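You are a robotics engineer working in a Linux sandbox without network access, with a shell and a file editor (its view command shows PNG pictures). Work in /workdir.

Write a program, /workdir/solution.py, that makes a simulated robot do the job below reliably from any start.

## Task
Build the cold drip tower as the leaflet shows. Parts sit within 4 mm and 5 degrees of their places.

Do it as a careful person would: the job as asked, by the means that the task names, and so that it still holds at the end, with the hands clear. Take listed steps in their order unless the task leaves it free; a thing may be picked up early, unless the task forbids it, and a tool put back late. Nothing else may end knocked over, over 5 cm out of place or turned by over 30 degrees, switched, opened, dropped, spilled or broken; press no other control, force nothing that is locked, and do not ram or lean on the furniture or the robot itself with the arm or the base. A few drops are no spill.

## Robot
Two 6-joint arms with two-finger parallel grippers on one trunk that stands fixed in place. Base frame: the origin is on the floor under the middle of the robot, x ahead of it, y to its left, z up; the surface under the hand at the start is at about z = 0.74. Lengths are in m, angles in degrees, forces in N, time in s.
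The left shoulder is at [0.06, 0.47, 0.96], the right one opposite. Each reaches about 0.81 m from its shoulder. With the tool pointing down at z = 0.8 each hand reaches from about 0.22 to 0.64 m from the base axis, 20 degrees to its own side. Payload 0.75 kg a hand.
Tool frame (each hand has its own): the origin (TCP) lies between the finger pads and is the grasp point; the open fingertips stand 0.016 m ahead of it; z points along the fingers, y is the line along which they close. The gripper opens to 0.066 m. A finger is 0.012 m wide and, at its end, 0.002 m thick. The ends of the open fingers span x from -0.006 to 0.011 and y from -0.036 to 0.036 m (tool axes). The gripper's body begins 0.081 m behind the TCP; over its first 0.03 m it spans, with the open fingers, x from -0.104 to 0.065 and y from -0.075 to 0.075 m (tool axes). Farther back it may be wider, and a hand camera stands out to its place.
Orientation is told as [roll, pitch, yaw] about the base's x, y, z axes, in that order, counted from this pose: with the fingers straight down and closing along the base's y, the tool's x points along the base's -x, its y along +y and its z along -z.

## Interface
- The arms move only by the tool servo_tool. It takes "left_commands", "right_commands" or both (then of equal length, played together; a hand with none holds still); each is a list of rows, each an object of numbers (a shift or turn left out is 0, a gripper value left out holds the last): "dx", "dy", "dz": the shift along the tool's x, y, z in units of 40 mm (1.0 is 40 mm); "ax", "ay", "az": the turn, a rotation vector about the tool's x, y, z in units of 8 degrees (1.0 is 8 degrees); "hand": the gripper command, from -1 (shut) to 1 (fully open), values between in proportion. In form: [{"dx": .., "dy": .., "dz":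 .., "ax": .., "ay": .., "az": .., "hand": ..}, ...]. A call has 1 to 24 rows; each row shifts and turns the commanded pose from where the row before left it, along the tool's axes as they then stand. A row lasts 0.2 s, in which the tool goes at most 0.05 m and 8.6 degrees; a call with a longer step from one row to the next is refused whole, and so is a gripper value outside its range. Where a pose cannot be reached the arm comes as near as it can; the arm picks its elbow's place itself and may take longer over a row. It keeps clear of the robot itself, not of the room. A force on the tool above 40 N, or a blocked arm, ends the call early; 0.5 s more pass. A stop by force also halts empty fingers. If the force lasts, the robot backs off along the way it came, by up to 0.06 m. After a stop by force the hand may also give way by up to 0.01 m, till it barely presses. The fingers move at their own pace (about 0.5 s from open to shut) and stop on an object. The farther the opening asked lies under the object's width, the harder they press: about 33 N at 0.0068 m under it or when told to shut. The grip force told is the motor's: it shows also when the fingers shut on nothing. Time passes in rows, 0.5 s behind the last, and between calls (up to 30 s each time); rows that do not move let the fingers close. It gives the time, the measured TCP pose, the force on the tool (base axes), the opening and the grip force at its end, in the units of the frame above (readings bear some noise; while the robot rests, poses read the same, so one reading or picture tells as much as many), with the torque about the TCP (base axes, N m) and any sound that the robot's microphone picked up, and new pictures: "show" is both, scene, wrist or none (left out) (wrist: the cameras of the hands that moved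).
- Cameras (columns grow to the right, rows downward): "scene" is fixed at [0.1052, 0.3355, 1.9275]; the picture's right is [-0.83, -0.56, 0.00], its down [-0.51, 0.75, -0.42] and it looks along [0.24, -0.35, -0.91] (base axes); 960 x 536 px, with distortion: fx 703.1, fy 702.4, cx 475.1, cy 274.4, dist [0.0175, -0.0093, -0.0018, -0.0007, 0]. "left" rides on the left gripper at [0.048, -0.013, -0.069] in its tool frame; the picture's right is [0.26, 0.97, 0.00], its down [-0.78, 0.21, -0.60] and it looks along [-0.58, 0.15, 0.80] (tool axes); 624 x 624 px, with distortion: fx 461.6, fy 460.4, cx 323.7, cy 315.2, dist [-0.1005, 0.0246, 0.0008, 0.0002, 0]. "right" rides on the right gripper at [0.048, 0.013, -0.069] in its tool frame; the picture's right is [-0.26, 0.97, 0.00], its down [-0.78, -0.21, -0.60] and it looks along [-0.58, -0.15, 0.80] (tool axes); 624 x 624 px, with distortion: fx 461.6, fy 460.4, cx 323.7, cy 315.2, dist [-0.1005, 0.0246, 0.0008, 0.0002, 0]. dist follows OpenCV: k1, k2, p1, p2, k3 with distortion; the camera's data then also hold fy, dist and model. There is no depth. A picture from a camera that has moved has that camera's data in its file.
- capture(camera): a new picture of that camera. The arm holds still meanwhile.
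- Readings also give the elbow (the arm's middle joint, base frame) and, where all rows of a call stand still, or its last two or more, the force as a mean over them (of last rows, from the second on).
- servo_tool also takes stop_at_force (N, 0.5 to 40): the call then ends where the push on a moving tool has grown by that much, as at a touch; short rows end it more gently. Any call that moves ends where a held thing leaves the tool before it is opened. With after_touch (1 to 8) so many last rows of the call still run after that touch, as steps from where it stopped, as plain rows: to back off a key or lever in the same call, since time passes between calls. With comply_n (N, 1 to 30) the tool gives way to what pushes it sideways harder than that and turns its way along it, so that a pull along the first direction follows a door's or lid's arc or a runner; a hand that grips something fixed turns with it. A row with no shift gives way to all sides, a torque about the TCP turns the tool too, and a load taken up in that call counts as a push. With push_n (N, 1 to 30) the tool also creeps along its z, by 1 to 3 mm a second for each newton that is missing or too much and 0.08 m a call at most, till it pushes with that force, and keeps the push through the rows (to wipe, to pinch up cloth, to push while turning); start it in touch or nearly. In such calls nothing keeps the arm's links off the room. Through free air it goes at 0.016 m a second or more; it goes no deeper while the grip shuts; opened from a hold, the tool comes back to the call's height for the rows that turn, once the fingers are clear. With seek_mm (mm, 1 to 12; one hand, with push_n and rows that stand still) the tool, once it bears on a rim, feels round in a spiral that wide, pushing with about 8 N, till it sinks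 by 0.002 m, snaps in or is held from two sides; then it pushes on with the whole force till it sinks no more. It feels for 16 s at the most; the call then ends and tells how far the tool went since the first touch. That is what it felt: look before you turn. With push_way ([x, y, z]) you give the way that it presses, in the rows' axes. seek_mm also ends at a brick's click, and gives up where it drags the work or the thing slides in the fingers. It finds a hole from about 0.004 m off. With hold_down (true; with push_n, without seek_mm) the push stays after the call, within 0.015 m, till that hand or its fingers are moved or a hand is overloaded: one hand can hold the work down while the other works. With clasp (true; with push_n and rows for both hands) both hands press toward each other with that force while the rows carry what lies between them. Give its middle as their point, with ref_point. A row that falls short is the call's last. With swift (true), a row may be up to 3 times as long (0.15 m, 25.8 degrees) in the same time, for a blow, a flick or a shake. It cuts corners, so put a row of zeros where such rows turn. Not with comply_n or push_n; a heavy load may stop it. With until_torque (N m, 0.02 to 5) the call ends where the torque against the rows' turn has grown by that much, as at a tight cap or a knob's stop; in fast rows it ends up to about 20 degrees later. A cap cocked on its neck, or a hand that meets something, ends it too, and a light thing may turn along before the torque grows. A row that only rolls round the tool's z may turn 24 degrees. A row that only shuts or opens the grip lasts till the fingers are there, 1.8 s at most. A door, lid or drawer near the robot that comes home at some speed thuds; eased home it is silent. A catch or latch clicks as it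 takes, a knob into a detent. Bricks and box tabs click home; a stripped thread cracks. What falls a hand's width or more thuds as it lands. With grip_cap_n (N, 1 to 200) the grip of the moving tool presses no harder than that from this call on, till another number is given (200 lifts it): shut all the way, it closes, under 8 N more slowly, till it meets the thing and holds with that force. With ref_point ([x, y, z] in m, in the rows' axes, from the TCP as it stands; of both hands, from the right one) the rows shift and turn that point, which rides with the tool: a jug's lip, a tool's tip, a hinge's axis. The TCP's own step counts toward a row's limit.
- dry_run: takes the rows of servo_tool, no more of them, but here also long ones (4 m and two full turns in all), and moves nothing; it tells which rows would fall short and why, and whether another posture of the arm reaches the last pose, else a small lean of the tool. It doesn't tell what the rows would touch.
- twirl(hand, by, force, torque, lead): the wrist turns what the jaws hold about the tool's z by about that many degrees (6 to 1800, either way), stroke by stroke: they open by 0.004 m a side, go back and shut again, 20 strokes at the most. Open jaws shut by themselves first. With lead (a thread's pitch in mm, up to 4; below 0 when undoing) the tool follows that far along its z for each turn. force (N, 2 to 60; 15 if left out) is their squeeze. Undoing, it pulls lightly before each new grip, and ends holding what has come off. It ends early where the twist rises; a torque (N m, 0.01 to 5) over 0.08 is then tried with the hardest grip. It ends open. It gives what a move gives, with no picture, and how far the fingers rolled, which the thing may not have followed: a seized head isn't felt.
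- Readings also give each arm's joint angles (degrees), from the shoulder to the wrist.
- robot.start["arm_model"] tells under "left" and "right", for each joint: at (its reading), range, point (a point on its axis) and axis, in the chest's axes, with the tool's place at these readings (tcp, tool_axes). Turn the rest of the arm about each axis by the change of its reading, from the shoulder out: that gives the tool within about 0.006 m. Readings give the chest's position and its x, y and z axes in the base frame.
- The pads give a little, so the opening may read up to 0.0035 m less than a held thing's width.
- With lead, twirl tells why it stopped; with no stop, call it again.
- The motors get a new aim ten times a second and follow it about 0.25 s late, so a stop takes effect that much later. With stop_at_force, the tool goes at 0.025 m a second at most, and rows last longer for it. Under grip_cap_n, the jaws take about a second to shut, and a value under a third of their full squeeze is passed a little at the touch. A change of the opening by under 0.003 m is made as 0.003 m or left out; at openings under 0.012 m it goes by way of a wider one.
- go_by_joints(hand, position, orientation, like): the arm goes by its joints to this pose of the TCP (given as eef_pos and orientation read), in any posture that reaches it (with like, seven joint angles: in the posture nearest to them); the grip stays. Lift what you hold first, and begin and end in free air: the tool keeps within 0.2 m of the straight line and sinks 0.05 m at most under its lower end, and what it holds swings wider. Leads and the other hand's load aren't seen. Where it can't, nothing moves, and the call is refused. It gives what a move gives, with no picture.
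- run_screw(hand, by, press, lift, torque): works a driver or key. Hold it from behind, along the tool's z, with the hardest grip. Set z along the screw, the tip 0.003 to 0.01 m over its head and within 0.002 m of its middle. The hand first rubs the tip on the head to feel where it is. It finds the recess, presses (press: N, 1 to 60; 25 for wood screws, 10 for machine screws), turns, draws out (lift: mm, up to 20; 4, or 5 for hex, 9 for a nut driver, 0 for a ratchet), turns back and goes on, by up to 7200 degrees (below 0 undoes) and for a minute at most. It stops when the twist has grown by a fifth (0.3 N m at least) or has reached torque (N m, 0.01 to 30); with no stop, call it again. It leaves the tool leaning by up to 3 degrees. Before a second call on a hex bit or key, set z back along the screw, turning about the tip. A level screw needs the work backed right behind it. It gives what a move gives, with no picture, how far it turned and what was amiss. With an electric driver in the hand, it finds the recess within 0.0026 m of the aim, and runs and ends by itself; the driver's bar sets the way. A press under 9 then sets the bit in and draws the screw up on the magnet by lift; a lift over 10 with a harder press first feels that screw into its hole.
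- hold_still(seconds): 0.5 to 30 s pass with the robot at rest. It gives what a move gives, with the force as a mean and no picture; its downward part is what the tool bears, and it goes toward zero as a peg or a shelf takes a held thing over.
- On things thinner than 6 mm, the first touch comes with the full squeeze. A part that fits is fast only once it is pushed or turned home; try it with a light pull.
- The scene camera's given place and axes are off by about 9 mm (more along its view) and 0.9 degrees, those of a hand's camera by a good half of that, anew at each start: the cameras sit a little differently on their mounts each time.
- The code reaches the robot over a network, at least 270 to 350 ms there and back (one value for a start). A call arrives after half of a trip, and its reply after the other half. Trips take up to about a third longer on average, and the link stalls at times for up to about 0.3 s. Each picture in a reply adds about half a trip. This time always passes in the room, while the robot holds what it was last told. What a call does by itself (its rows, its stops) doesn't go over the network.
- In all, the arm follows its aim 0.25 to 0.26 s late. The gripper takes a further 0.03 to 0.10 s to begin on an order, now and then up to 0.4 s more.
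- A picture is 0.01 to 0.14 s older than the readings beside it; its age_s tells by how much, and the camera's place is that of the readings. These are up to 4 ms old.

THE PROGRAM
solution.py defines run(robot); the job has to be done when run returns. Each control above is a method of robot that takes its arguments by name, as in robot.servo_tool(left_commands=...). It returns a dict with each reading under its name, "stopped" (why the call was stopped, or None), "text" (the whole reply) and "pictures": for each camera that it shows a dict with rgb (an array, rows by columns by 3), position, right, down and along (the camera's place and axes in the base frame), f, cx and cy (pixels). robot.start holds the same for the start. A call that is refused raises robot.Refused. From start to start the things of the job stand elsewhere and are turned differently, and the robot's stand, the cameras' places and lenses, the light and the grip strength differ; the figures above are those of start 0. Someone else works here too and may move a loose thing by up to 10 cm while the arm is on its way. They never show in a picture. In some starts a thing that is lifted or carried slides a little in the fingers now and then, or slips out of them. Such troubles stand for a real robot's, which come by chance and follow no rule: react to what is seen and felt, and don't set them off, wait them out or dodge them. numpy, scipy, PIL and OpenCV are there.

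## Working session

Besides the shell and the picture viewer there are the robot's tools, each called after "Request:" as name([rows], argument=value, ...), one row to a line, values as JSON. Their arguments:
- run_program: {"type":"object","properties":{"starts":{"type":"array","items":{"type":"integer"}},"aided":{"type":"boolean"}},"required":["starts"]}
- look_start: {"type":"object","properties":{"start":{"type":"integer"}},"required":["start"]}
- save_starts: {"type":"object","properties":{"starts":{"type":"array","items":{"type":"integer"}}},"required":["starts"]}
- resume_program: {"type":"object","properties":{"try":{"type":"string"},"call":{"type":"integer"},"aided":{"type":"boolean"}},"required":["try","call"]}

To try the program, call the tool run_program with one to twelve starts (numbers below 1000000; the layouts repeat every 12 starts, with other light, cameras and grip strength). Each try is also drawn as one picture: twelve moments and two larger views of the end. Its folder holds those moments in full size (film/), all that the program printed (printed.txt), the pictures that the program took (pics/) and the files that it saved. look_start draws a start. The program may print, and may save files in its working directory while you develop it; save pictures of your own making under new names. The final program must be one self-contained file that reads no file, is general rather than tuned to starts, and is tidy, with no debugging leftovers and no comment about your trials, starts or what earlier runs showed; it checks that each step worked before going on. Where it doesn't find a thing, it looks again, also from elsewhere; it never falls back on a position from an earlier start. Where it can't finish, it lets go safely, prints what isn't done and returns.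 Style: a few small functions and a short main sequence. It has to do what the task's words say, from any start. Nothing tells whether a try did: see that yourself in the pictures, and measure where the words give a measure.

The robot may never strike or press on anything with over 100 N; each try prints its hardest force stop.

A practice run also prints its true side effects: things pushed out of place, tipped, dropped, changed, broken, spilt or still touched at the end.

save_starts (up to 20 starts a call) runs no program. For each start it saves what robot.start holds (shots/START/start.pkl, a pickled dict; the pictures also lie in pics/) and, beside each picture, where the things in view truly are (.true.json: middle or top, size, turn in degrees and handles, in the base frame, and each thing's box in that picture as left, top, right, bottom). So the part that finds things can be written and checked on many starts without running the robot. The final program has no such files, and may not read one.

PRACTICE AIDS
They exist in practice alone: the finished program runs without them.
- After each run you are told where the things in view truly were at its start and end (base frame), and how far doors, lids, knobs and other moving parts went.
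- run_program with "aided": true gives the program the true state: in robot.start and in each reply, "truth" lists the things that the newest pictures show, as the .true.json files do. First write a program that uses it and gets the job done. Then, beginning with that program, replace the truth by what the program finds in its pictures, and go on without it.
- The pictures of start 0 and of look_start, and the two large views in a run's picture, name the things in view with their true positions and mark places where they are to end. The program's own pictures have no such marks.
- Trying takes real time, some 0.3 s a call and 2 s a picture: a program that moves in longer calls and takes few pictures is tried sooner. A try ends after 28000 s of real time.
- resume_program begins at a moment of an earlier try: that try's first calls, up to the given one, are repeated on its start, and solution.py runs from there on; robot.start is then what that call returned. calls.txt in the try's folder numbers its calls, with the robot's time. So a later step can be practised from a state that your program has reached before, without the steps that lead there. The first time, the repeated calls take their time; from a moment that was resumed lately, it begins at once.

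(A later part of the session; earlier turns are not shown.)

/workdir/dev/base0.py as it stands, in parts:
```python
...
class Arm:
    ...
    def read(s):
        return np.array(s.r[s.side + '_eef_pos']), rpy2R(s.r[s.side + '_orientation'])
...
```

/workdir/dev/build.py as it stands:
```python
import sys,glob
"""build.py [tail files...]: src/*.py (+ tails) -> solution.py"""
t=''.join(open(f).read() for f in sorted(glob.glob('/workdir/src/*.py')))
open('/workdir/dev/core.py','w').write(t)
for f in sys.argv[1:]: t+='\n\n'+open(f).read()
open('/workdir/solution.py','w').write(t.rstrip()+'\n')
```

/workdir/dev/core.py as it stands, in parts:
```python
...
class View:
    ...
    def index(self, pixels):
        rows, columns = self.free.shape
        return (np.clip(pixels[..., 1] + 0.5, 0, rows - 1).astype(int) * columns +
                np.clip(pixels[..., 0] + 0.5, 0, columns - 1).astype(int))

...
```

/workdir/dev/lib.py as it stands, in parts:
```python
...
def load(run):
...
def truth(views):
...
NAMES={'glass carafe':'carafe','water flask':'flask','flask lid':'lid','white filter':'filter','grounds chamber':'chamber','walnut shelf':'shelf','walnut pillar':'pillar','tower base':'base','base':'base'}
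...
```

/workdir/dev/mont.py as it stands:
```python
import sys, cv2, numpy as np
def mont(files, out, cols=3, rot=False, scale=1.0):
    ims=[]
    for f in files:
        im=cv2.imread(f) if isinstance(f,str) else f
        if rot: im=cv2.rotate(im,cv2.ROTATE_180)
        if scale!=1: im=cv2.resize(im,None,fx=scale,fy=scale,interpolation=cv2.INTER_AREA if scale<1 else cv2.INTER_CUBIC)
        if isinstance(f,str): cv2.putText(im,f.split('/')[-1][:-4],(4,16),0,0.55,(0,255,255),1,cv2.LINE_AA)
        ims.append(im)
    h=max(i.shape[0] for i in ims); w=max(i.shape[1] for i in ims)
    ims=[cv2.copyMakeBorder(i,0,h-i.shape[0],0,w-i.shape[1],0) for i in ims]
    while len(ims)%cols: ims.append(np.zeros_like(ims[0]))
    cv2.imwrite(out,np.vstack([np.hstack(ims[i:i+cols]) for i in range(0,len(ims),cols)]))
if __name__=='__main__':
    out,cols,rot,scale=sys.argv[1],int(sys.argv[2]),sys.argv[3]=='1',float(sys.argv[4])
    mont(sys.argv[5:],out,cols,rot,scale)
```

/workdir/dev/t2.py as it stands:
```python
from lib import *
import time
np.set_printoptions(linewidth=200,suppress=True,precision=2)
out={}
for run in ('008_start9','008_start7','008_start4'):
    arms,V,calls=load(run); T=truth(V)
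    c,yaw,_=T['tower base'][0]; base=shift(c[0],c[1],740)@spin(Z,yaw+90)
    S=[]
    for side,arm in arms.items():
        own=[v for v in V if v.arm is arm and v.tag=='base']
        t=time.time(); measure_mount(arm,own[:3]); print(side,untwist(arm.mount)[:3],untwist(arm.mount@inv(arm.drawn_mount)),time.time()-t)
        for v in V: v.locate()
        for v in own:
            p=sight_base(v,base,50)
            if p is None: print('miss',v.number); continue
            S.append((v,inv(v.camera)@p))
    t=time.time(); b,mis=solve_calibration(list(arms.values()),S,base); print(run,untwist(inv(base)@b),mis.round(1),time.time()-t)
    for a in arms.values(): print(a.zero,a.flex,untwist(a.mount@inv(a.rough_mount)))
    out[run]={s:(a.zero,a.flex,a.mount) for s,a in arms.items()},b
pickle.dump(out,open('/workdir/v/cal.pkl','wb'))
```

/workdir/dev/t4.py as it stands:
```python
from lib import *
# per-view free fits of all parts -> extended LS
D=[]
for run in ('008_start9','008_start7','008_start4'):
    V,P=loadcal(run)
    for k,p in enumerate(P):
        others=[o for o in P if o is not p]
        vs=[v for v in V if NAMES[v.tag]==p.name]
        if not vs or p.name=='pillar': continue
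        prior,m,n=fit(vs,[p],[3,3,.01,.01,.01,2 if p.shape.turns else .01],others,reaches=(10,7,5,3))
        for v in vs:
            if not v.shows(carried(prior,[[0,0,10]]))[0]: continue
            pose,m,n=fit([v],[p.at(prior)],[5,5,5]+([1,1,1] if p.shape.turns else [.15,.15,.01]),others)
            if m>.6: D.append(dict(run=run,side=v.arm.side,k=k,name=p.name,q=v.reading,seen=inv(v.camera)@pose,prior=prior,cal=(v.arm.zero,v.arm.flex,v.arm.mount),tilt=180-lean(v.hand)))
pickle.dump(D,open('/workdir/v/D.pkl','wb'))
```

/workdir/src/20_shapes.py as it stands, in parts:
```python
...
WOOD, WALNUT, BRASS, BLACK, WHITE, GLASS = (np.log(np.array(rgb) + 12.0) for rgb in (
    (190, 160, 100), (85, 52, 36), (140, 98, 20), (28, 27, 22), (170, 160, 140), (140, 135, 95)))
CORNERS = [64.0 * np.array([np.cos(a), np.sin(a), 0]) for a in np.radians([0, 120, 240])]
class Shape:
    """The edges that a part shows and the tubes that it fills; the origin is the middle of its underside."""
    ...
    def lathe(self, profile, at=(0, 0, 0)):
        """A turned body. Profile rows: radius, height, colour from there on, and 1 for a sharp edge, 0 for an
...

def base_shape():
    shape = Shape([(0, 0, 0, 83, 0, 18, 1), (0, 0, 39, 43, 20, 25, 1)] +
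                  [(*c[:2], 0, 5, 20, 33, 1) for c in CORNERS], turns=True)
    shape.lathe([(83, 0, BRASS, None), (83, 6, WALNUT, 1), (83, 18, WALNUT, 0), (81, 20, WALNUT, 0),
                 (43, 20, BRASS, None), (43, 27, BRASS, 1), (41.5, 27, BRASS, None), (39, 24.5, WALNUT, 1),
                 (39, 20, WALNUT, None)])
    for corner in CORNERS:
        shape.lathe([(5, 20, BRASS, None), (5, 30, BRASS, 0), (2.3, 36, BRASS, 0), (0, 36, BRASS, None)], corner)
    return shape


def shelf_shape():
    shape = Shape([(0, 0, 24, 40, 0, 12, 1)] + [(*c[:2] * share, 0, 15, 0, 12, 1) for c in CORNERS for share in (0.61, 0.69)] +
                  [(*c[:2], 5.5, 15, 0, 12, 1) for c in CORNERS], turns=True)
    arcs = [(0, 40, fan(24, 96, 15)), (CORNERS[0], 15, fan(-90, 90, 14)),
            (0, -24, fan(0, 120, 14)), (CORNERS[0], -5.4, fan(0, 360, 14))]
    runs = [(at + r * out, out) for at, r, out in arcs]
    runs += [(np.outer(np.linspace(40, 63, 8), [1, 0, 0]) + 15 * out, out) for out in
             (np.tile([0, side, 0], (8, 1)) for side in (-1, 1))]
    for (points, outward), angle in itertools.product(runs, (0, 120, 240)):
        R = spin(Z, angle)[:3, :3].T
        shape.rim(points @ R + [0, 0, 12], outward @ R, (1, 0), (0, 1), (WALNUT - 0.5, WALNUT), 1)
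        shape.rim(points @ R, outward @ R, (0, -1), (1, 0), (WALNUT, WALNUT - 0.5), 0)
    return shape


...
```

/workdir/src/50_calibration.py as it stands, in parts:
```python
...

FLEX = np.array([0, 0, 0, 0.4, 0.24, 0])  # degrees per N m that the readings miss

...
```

View /workdir/v/a.png

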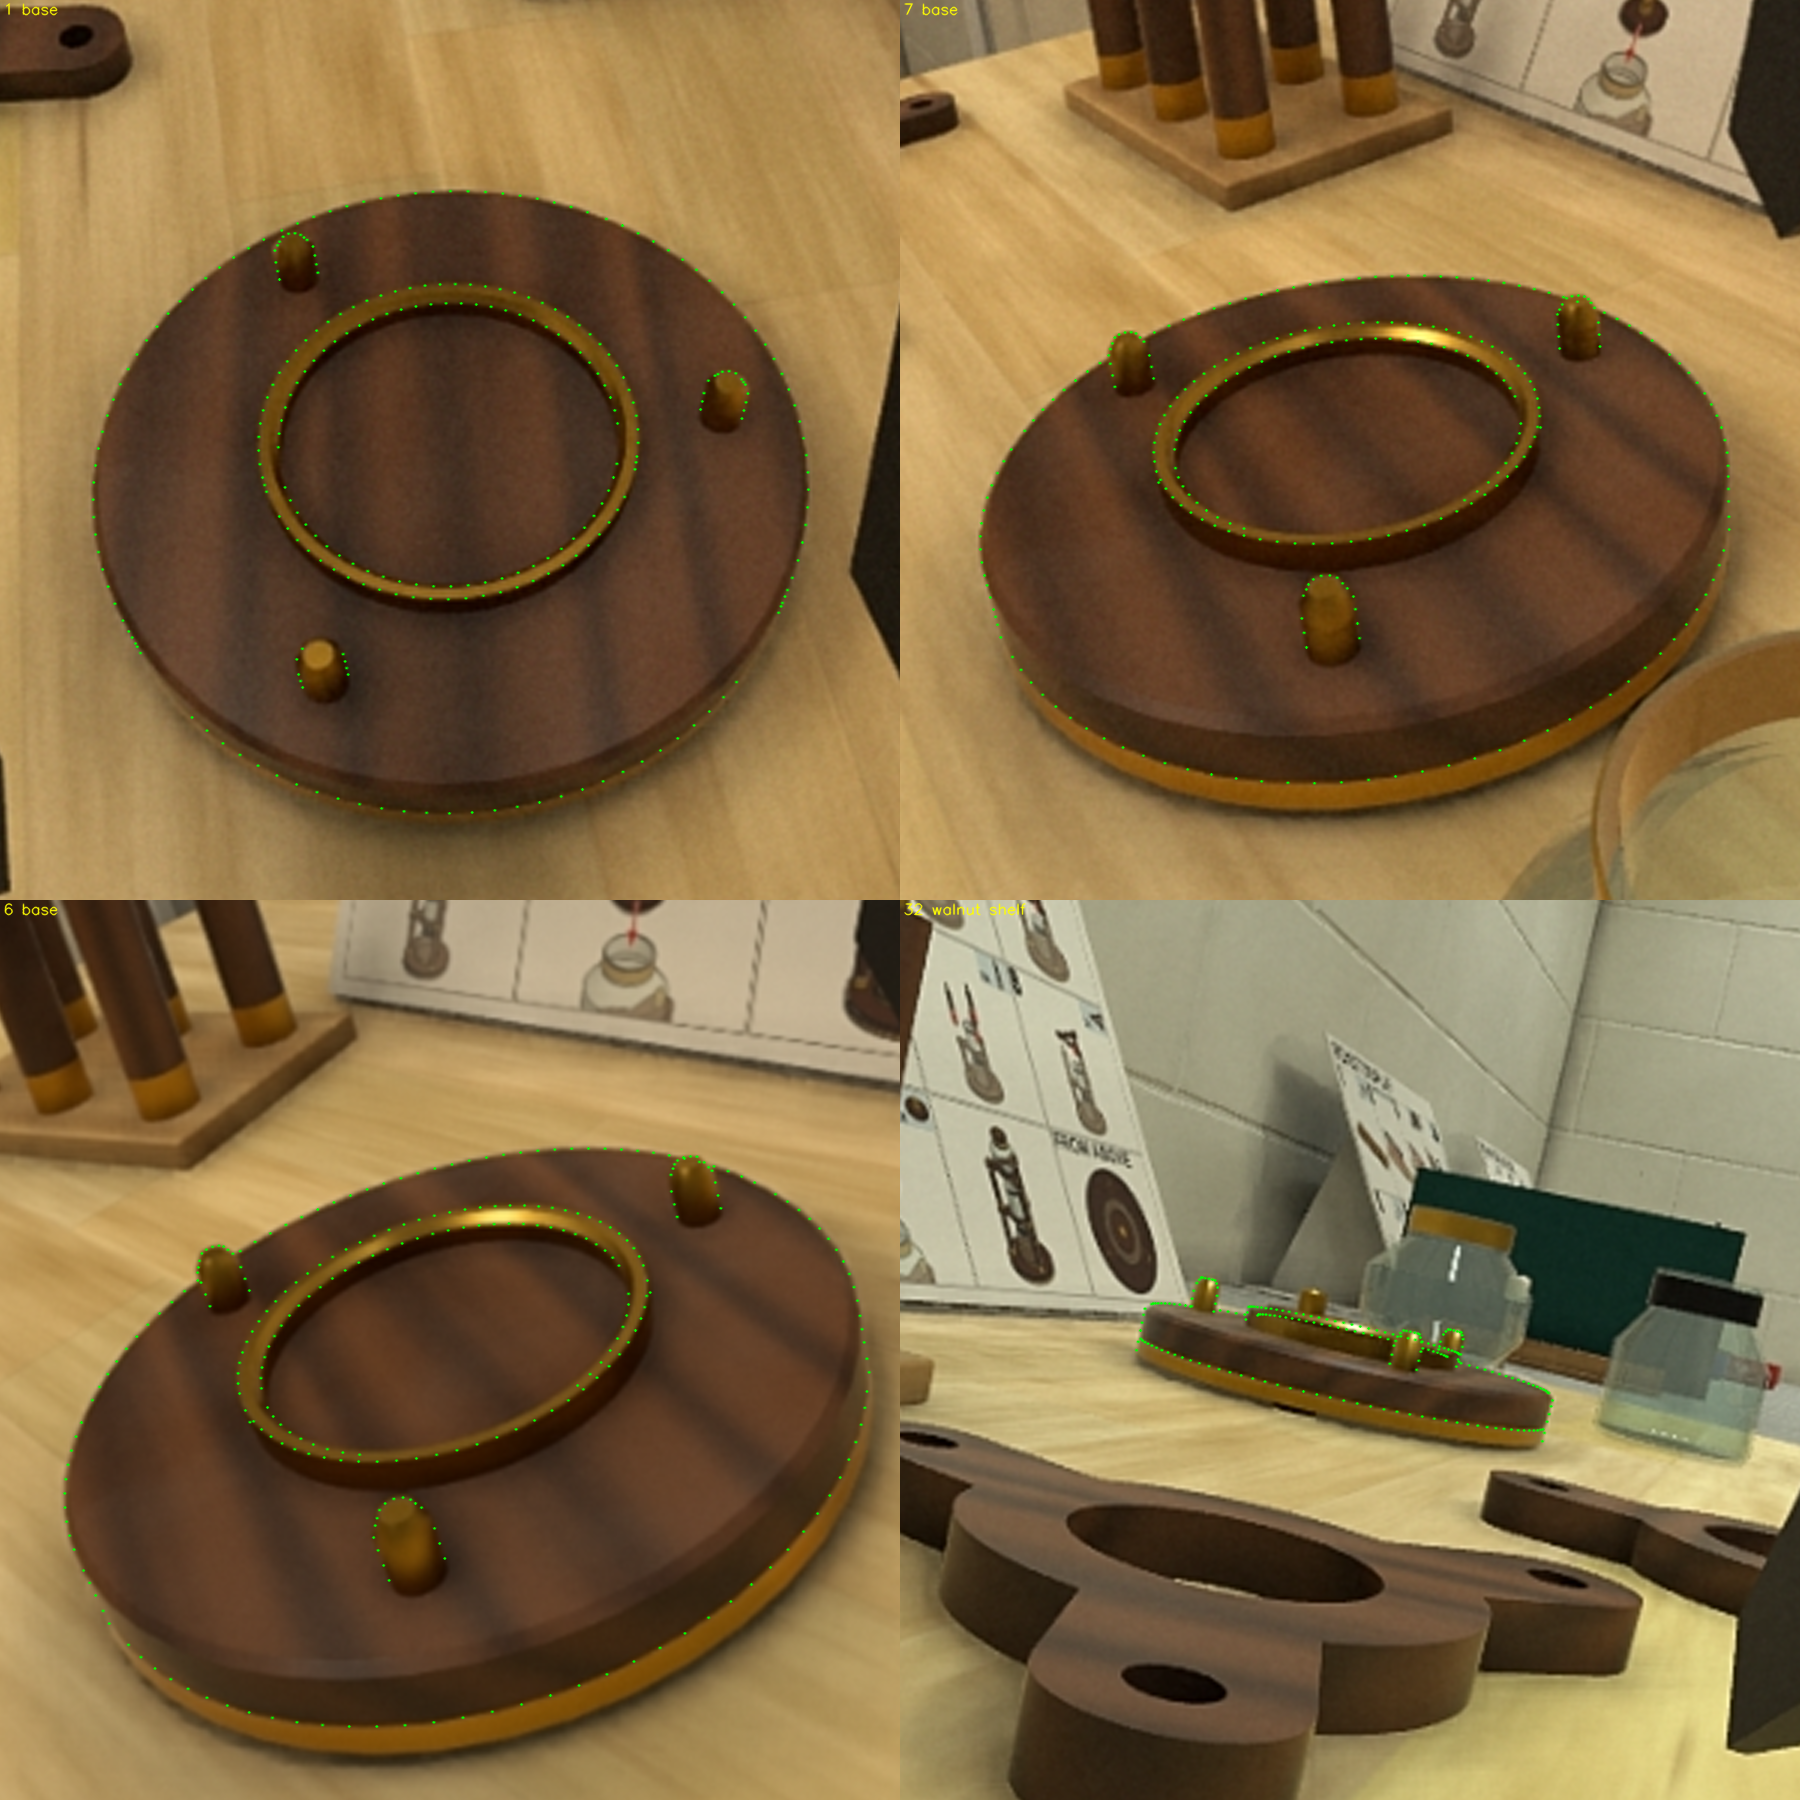

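```bash
cd /workdir; python3 - <<'E'
s=open('src/20_shapes.py').read()
i=s.index('def base_shape'); j=s.index('def shelf_shape')
s=s[:i]+'''def base_shape():
    shape = Shape([(0, 0, 0, 83, 2, 19, 1), (0, 0, 39, 43, 21, 26, 1)] +
                  [(*c[:2], 0, 5, 21, 33, 1) for c in CORNERS], turns=True)
    shape.lathe([(83.1, 2, BRASS, None), (83.1, 8, WALNUT, 1), (83.1, 18.9, WALNUT, 0), (81.2, 21, WALNUT, 0),
                 (43.1, 21, BRASS, None), (43.1, 28.1, BRASS, 1), (41.5, 28.1, BRASS, None), (38.9, 25.8, WALNUT, 1),
                 (38.9, 21, WALNUT, None)])
    for corner in CORNERS:
        shape.lathe([(4.9, 21, BRASS, None), (4.9, 31.5, BRASS, 0), (3, 35.3, BRASS, 0), (0, 35.3, BRASS, None)], corner)
    return shape


'''+s[j:]
open('src/20_shapes.py','w').write(s)
s=open('src/50_calibration.py').read()
s=s.replace("[0, 0, 0, 0.4, 0.24, 0]","[0, 0, 0.01, 0.35, 0.12, 0]")
open('src/50_calibration.py','w').write(s)
E
python3 dev/build.py; python3 dev/t2.py | grep -A2 008; python3 dev/t4.py; python3 dev/t5.py
```

```text
008_start9 [-0.4  -3.22  0.    0.    0.    0.06] [0.6 0.9 0.9 0.9 0.8 0.7 0.5 1.7 0.9 0.8 0.6 0.8 0.7 0.6 0.6 1.2 0.6 0.4] 6.8467700481414795
[-0.42 -0.25  0.16  0.14  0.95  3.36] [-0.    0.03  0.01  0.31  0.12 -0.  ] [ 0.03 -0.02 -0.02 -0.13 -0.03  0.02]
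[ 0.23 -0.28  0.22 -1.38 -0.56  5.13] [0.   0.02 0.01 0.32 0.12 0.  ] [ 0.08  0.05 -0.03  0.01  0.03  0.03]
--
008_start7 [-4.54 -1.81  0.    0.    0.    0.29] [1.5 1.  1.5 1.  1.2 1.7 0.9 1.6 1.5 0.9 1.2 0.7 0.8 0.8 1.  0.6 0.9 0.9] 6.825097322463989
[ 0.35 -0.44  0.28 -0.67  1.13  2.35] [ 0.    0.01  0.    0.39  0.12 -0.  ] [ 0.02 -0.   -0.1  -0.3   0.01  0.02]
[-0.06 -0.21  0.21  0.12  1.03 -0.62] [-0.    0.02  0.01  0.34  0.14  0.  ] [-0.01  0.03 -0.08  0.12  0.11 -0.  ]
--
008_start4 [-4.74  0.97  0.    0.    0.    0.26] [1.  1.5 1.1 1.2 0.7 1.  0.5 1.6 1.2 1.3 0.8 0.6 1.1 0.6 0.8 0.9 1.1 0.8] 6.438902139663696
[ 0.77  0.1   0.09 -1.87  0.89 -0.68] [-0.   0.   0.   0.3  0.1  0. ] [-0.12  0.15 -0.07 -0.04  0.06 -0.  ]
[-0.92  0.03  0.18  2.45  1.1  -1.18] [-0.   -0.    0.01  0.32  0.12  0.  ] [-0.33 -0.13 -0.07  0.07  0.03 -0.01]
[] chi2 124 rms other [0.25 0.21 0.57] base [0.14 0.14 0.17 0.07 0.09 0.09] z hi/lo -0.24 0.13
     {('z', 'base'): 0.25, ('z', 'shelf'): 0.4, ('z', 'carafe'): -0.74, ('z', 'chamber'): -0.15, ('z', 'filter'): -1.03, ('z', 'flask'): -1.05, ('z', 'lid'): -0.07}
['flex'] chi2 122 rms other [0.25 0.21 0.56] base [0.15 0.14 0.17 0.07 0.08 0.09] z hi/lo -0.2 0.11
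     {('z', 'base'): 0.28, ('flex', 1): -0.0, ('flex', 2): 0.01, ('flex', 3): -0.06, ('flex', 4): -0.05, ('z', 'shelf'): 0.42, ('z', 'carafe'): -0.73, ('z', 'chamber'): -0.15, ('z', 'filter'): -1.04, ('z', 'flask'): -1.05, ('z', 'lid'): -0.07}
    dzero [array([ 0.03,  0.02,  0.05,  0.02, -0.02,  0.04]), array([ 0.02,  0.12, -0.11,  0.01,  0.02,  0.05]), array([ 0.09,  0.09, -0.03,  0.01, -0.01,  0.06]), array([-0.01,  0.22, -0.2 , -0.05,  0.  , -0.  ]), array([ 0.03,  0.06, -0.01, -0.  , -0.  ,  0.03]), array([ 0.  ,  0.11, -0.1 ,  0.01,  0.02, -0.02])]
['flex', 'play'] chi2 121 rms other [0.24 0.21 0.56] base [0.14 0.14 0.17 0.07 0.09 0.09] z hi/lo -0.2 0.11
     {('z', 'base'): 0.29, ('flex', 1): -0.0, ('flex', 2): 0.01, ('flex', 3): -0.06, ('flex', 4): -0.01, ('play', 3): 0.0, ('play', 4): -0.02, ('z', 'shelf'): 0.42, ('z', 'carafe'): -0.73, ('z', 'chamber'): -0.15, ('z', 'filter'): -1.03, ('z', 'flask'): -1.05, ('z', 'lid'): -0.08}
['flex', 'ownflex'] chi2 118 rms other [0.24 0.21 0.54] base [0.14 0.14 0.17 0.07 0.08 0.09] z hi/lo -0.19 0.11
     {('z', 'base'): 0.28, ('flex', 1): -0.0, ('flex', 2): 0.01, ('flex', 3): -0.05, ('flex', 4): -0.05, ('z', 'shelf'): 0.39, ('z', 'carafe'): -0.74, ('z', 'chamber'): -0.13, ('z', 'filter'): -1.06, ('z', 'flask'): -1.07, ('z', 'lid'): -0.09}
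['flex', 'gain'] chi2 105 rms other [0.23 0.22 0.51] base [0.13 0.13 0.14 0.07 0.08 0.08] z hi/lo -0.05 0.05
     {('z', 'base'): 0.08, ('flex', 1): 0.02, ('flex', 2): -0.01, ('flex', 3): -0.23, ('flex', 4): -0.07, ('z', 'shelf'): 0.13, ('z', 'carafe'): -0.81, ('z', 'chamber'): -0.29, ('z', 'filter'): -1.22, ('z', 'flask'): -1.24, ('z', 'lid'): -0.23}
['flex', 'Gmount'] chi2 118 rms other [0.24 0.2  0.54] base [0.14 0.14 0.17 0.07 0.09 0.09] z hi/lo -0.12 0.09
     {('z', 'base'): -0.58, ('flex', 1): -0.0, ('flex', 2): -0.0, ('flex', 3): -0.16, ('flex', 4): -0.13, ('mount', 0): -0.12, ('mount', 1): -0.01, ('mount', 2): -0.57, ('mount', 3): -0.01, ('mount', 4): 0.03, ('mount', 5): 0.02, ('z', 'shelf'): -0.37, ('z', 'carafe'): -1.56, ('z', 'chamber'): -0.96, ('z', 'filter'): -1.92, ('z', 'flask'): -1.91, ('z', 'lid'): -0.88}
```

```bash
cd /workdir; python3 - <<'E'
import sys; sys.path.insert(0,'dev')
from lib import *
import json
for i in range(12):
    seen={}
    for f in glob.glob(f'shots/{i}/pics/*.true.json'):
        for t in json.load(open(f))['things']:
            if t['name'] not in NAMES or t['name']=='tower base': seen[t['name']]=t
    print(i,'; '.join(f"{k[:12]} {[round(x*1000) for x in t.get('centre',t.get('top',[]))]} {[round(x*1000) for x in t.get('size',[])] if k!='tower base' else ''} {t.get('yaw')}" for k,t in seen.items()))
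for run in ('008_start9','008_start7','008_start4'):
    a,V,c=load(run)
    print(run,'; '.join(f"{k} {L[0][0].round()} {L[0][2]['size']} {L[0][1]}" for k,L in truth(V).items() if k not in NAMES))
E
```

```text
0 tower base [539, -124, 758]  -87.0
1 tower base [405, -64, 758]  -94.0; roast sign [395, -665, 813] [270, 6, 135] 0.0; peg board [415, 229, 751] [160, 100, 23] -94.0
2 tower base [470, -183, 758]  -72.0; tower leafle [715, -206, 873] [420, 193, 265] -90.0; roast sign [495, -765, 813] [270, 6, 135] 0.0
3 tower base [484, 28, 758]  -72.0; door lever [764, 761, 1021] [] None
4 tower base [524, -29, 758]  -85.0
5 tower base [488, -114, 758]  -91.0; tower leafle [710, -56, 873] [420, 193, 265] -86.0; door lever [764, 612, 1021] [] None
6 tower base [422, -74, 758]  -98.0; door lever [764, 662, 1021] [] None; tower leafle [729, -74, 873] [420, 193, 265] -90.0
7 tower base [464, 20, 758]  -108.0; peg board [534, 290, 751] [160, 100, 23] -75.0
8 tower base [499, 26, 758]  -104.0; tower leafle [717, 22, 873] [420, 193, 265] -90.0; peg board [509, 343, 751] [160, 100, 23] -107.0
9 tower base [500, -8, 758]  -94.0
10 tower base [473, 31, 758]  -96.0; peg board [522, 344, 751] [160, 100, 23] -90.0; tower leafle [709, 60, 873] [420, 193, 265] -93.0
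11 tower base [449, -112, 758]  -92.0; tower leafle [703, -114, 873] [420, 193, 265] -92.0; door lever [764, 611, 1021] [] None
008_start9 peg board [603. 251. 751.] [0.16, 0.1, 0.023] -89.0; tower leaflet [776.  65. 873.] [0.42, 0.193, 0.265] -90.0; roast sign [ 545. -615.  813.] [0.27, 0.006, 0.135] 0.0; sign holder [ 545. -615.  751.] [0.2, 0.044, 0.022] 0.0
008_start7 peg board [534. 290. 751.] [0.16, 0.1, 0.023] -75.0; tower leaflet [718.  60. 873.] [0.42, 0.193, 0.265] -90.0; roast sign [ 495. -565.  813.] [0.27, 0.006, 0.135] 0.0; sign holder [ 495. -565.  751.] [0.2, 0.044, 0.022] 0.0; black-labelled bean jar [ 415. -645.  775.] [0.034, 0.034, 0.07] -90.0
008_start4 tower leaflet [771.   2. 873.] [0.42, 0.193, 0.265] -91.0; peg board [597. 296. 751.] [0.16, 0.1, 0.023] -85.0; roast sign [ 545. -615.  813.] [0.27, 0.006, 0.135] 0.0; sign holder [ 545. -615.  751.] [0.2, 0.044, 0.022] 0.0
```

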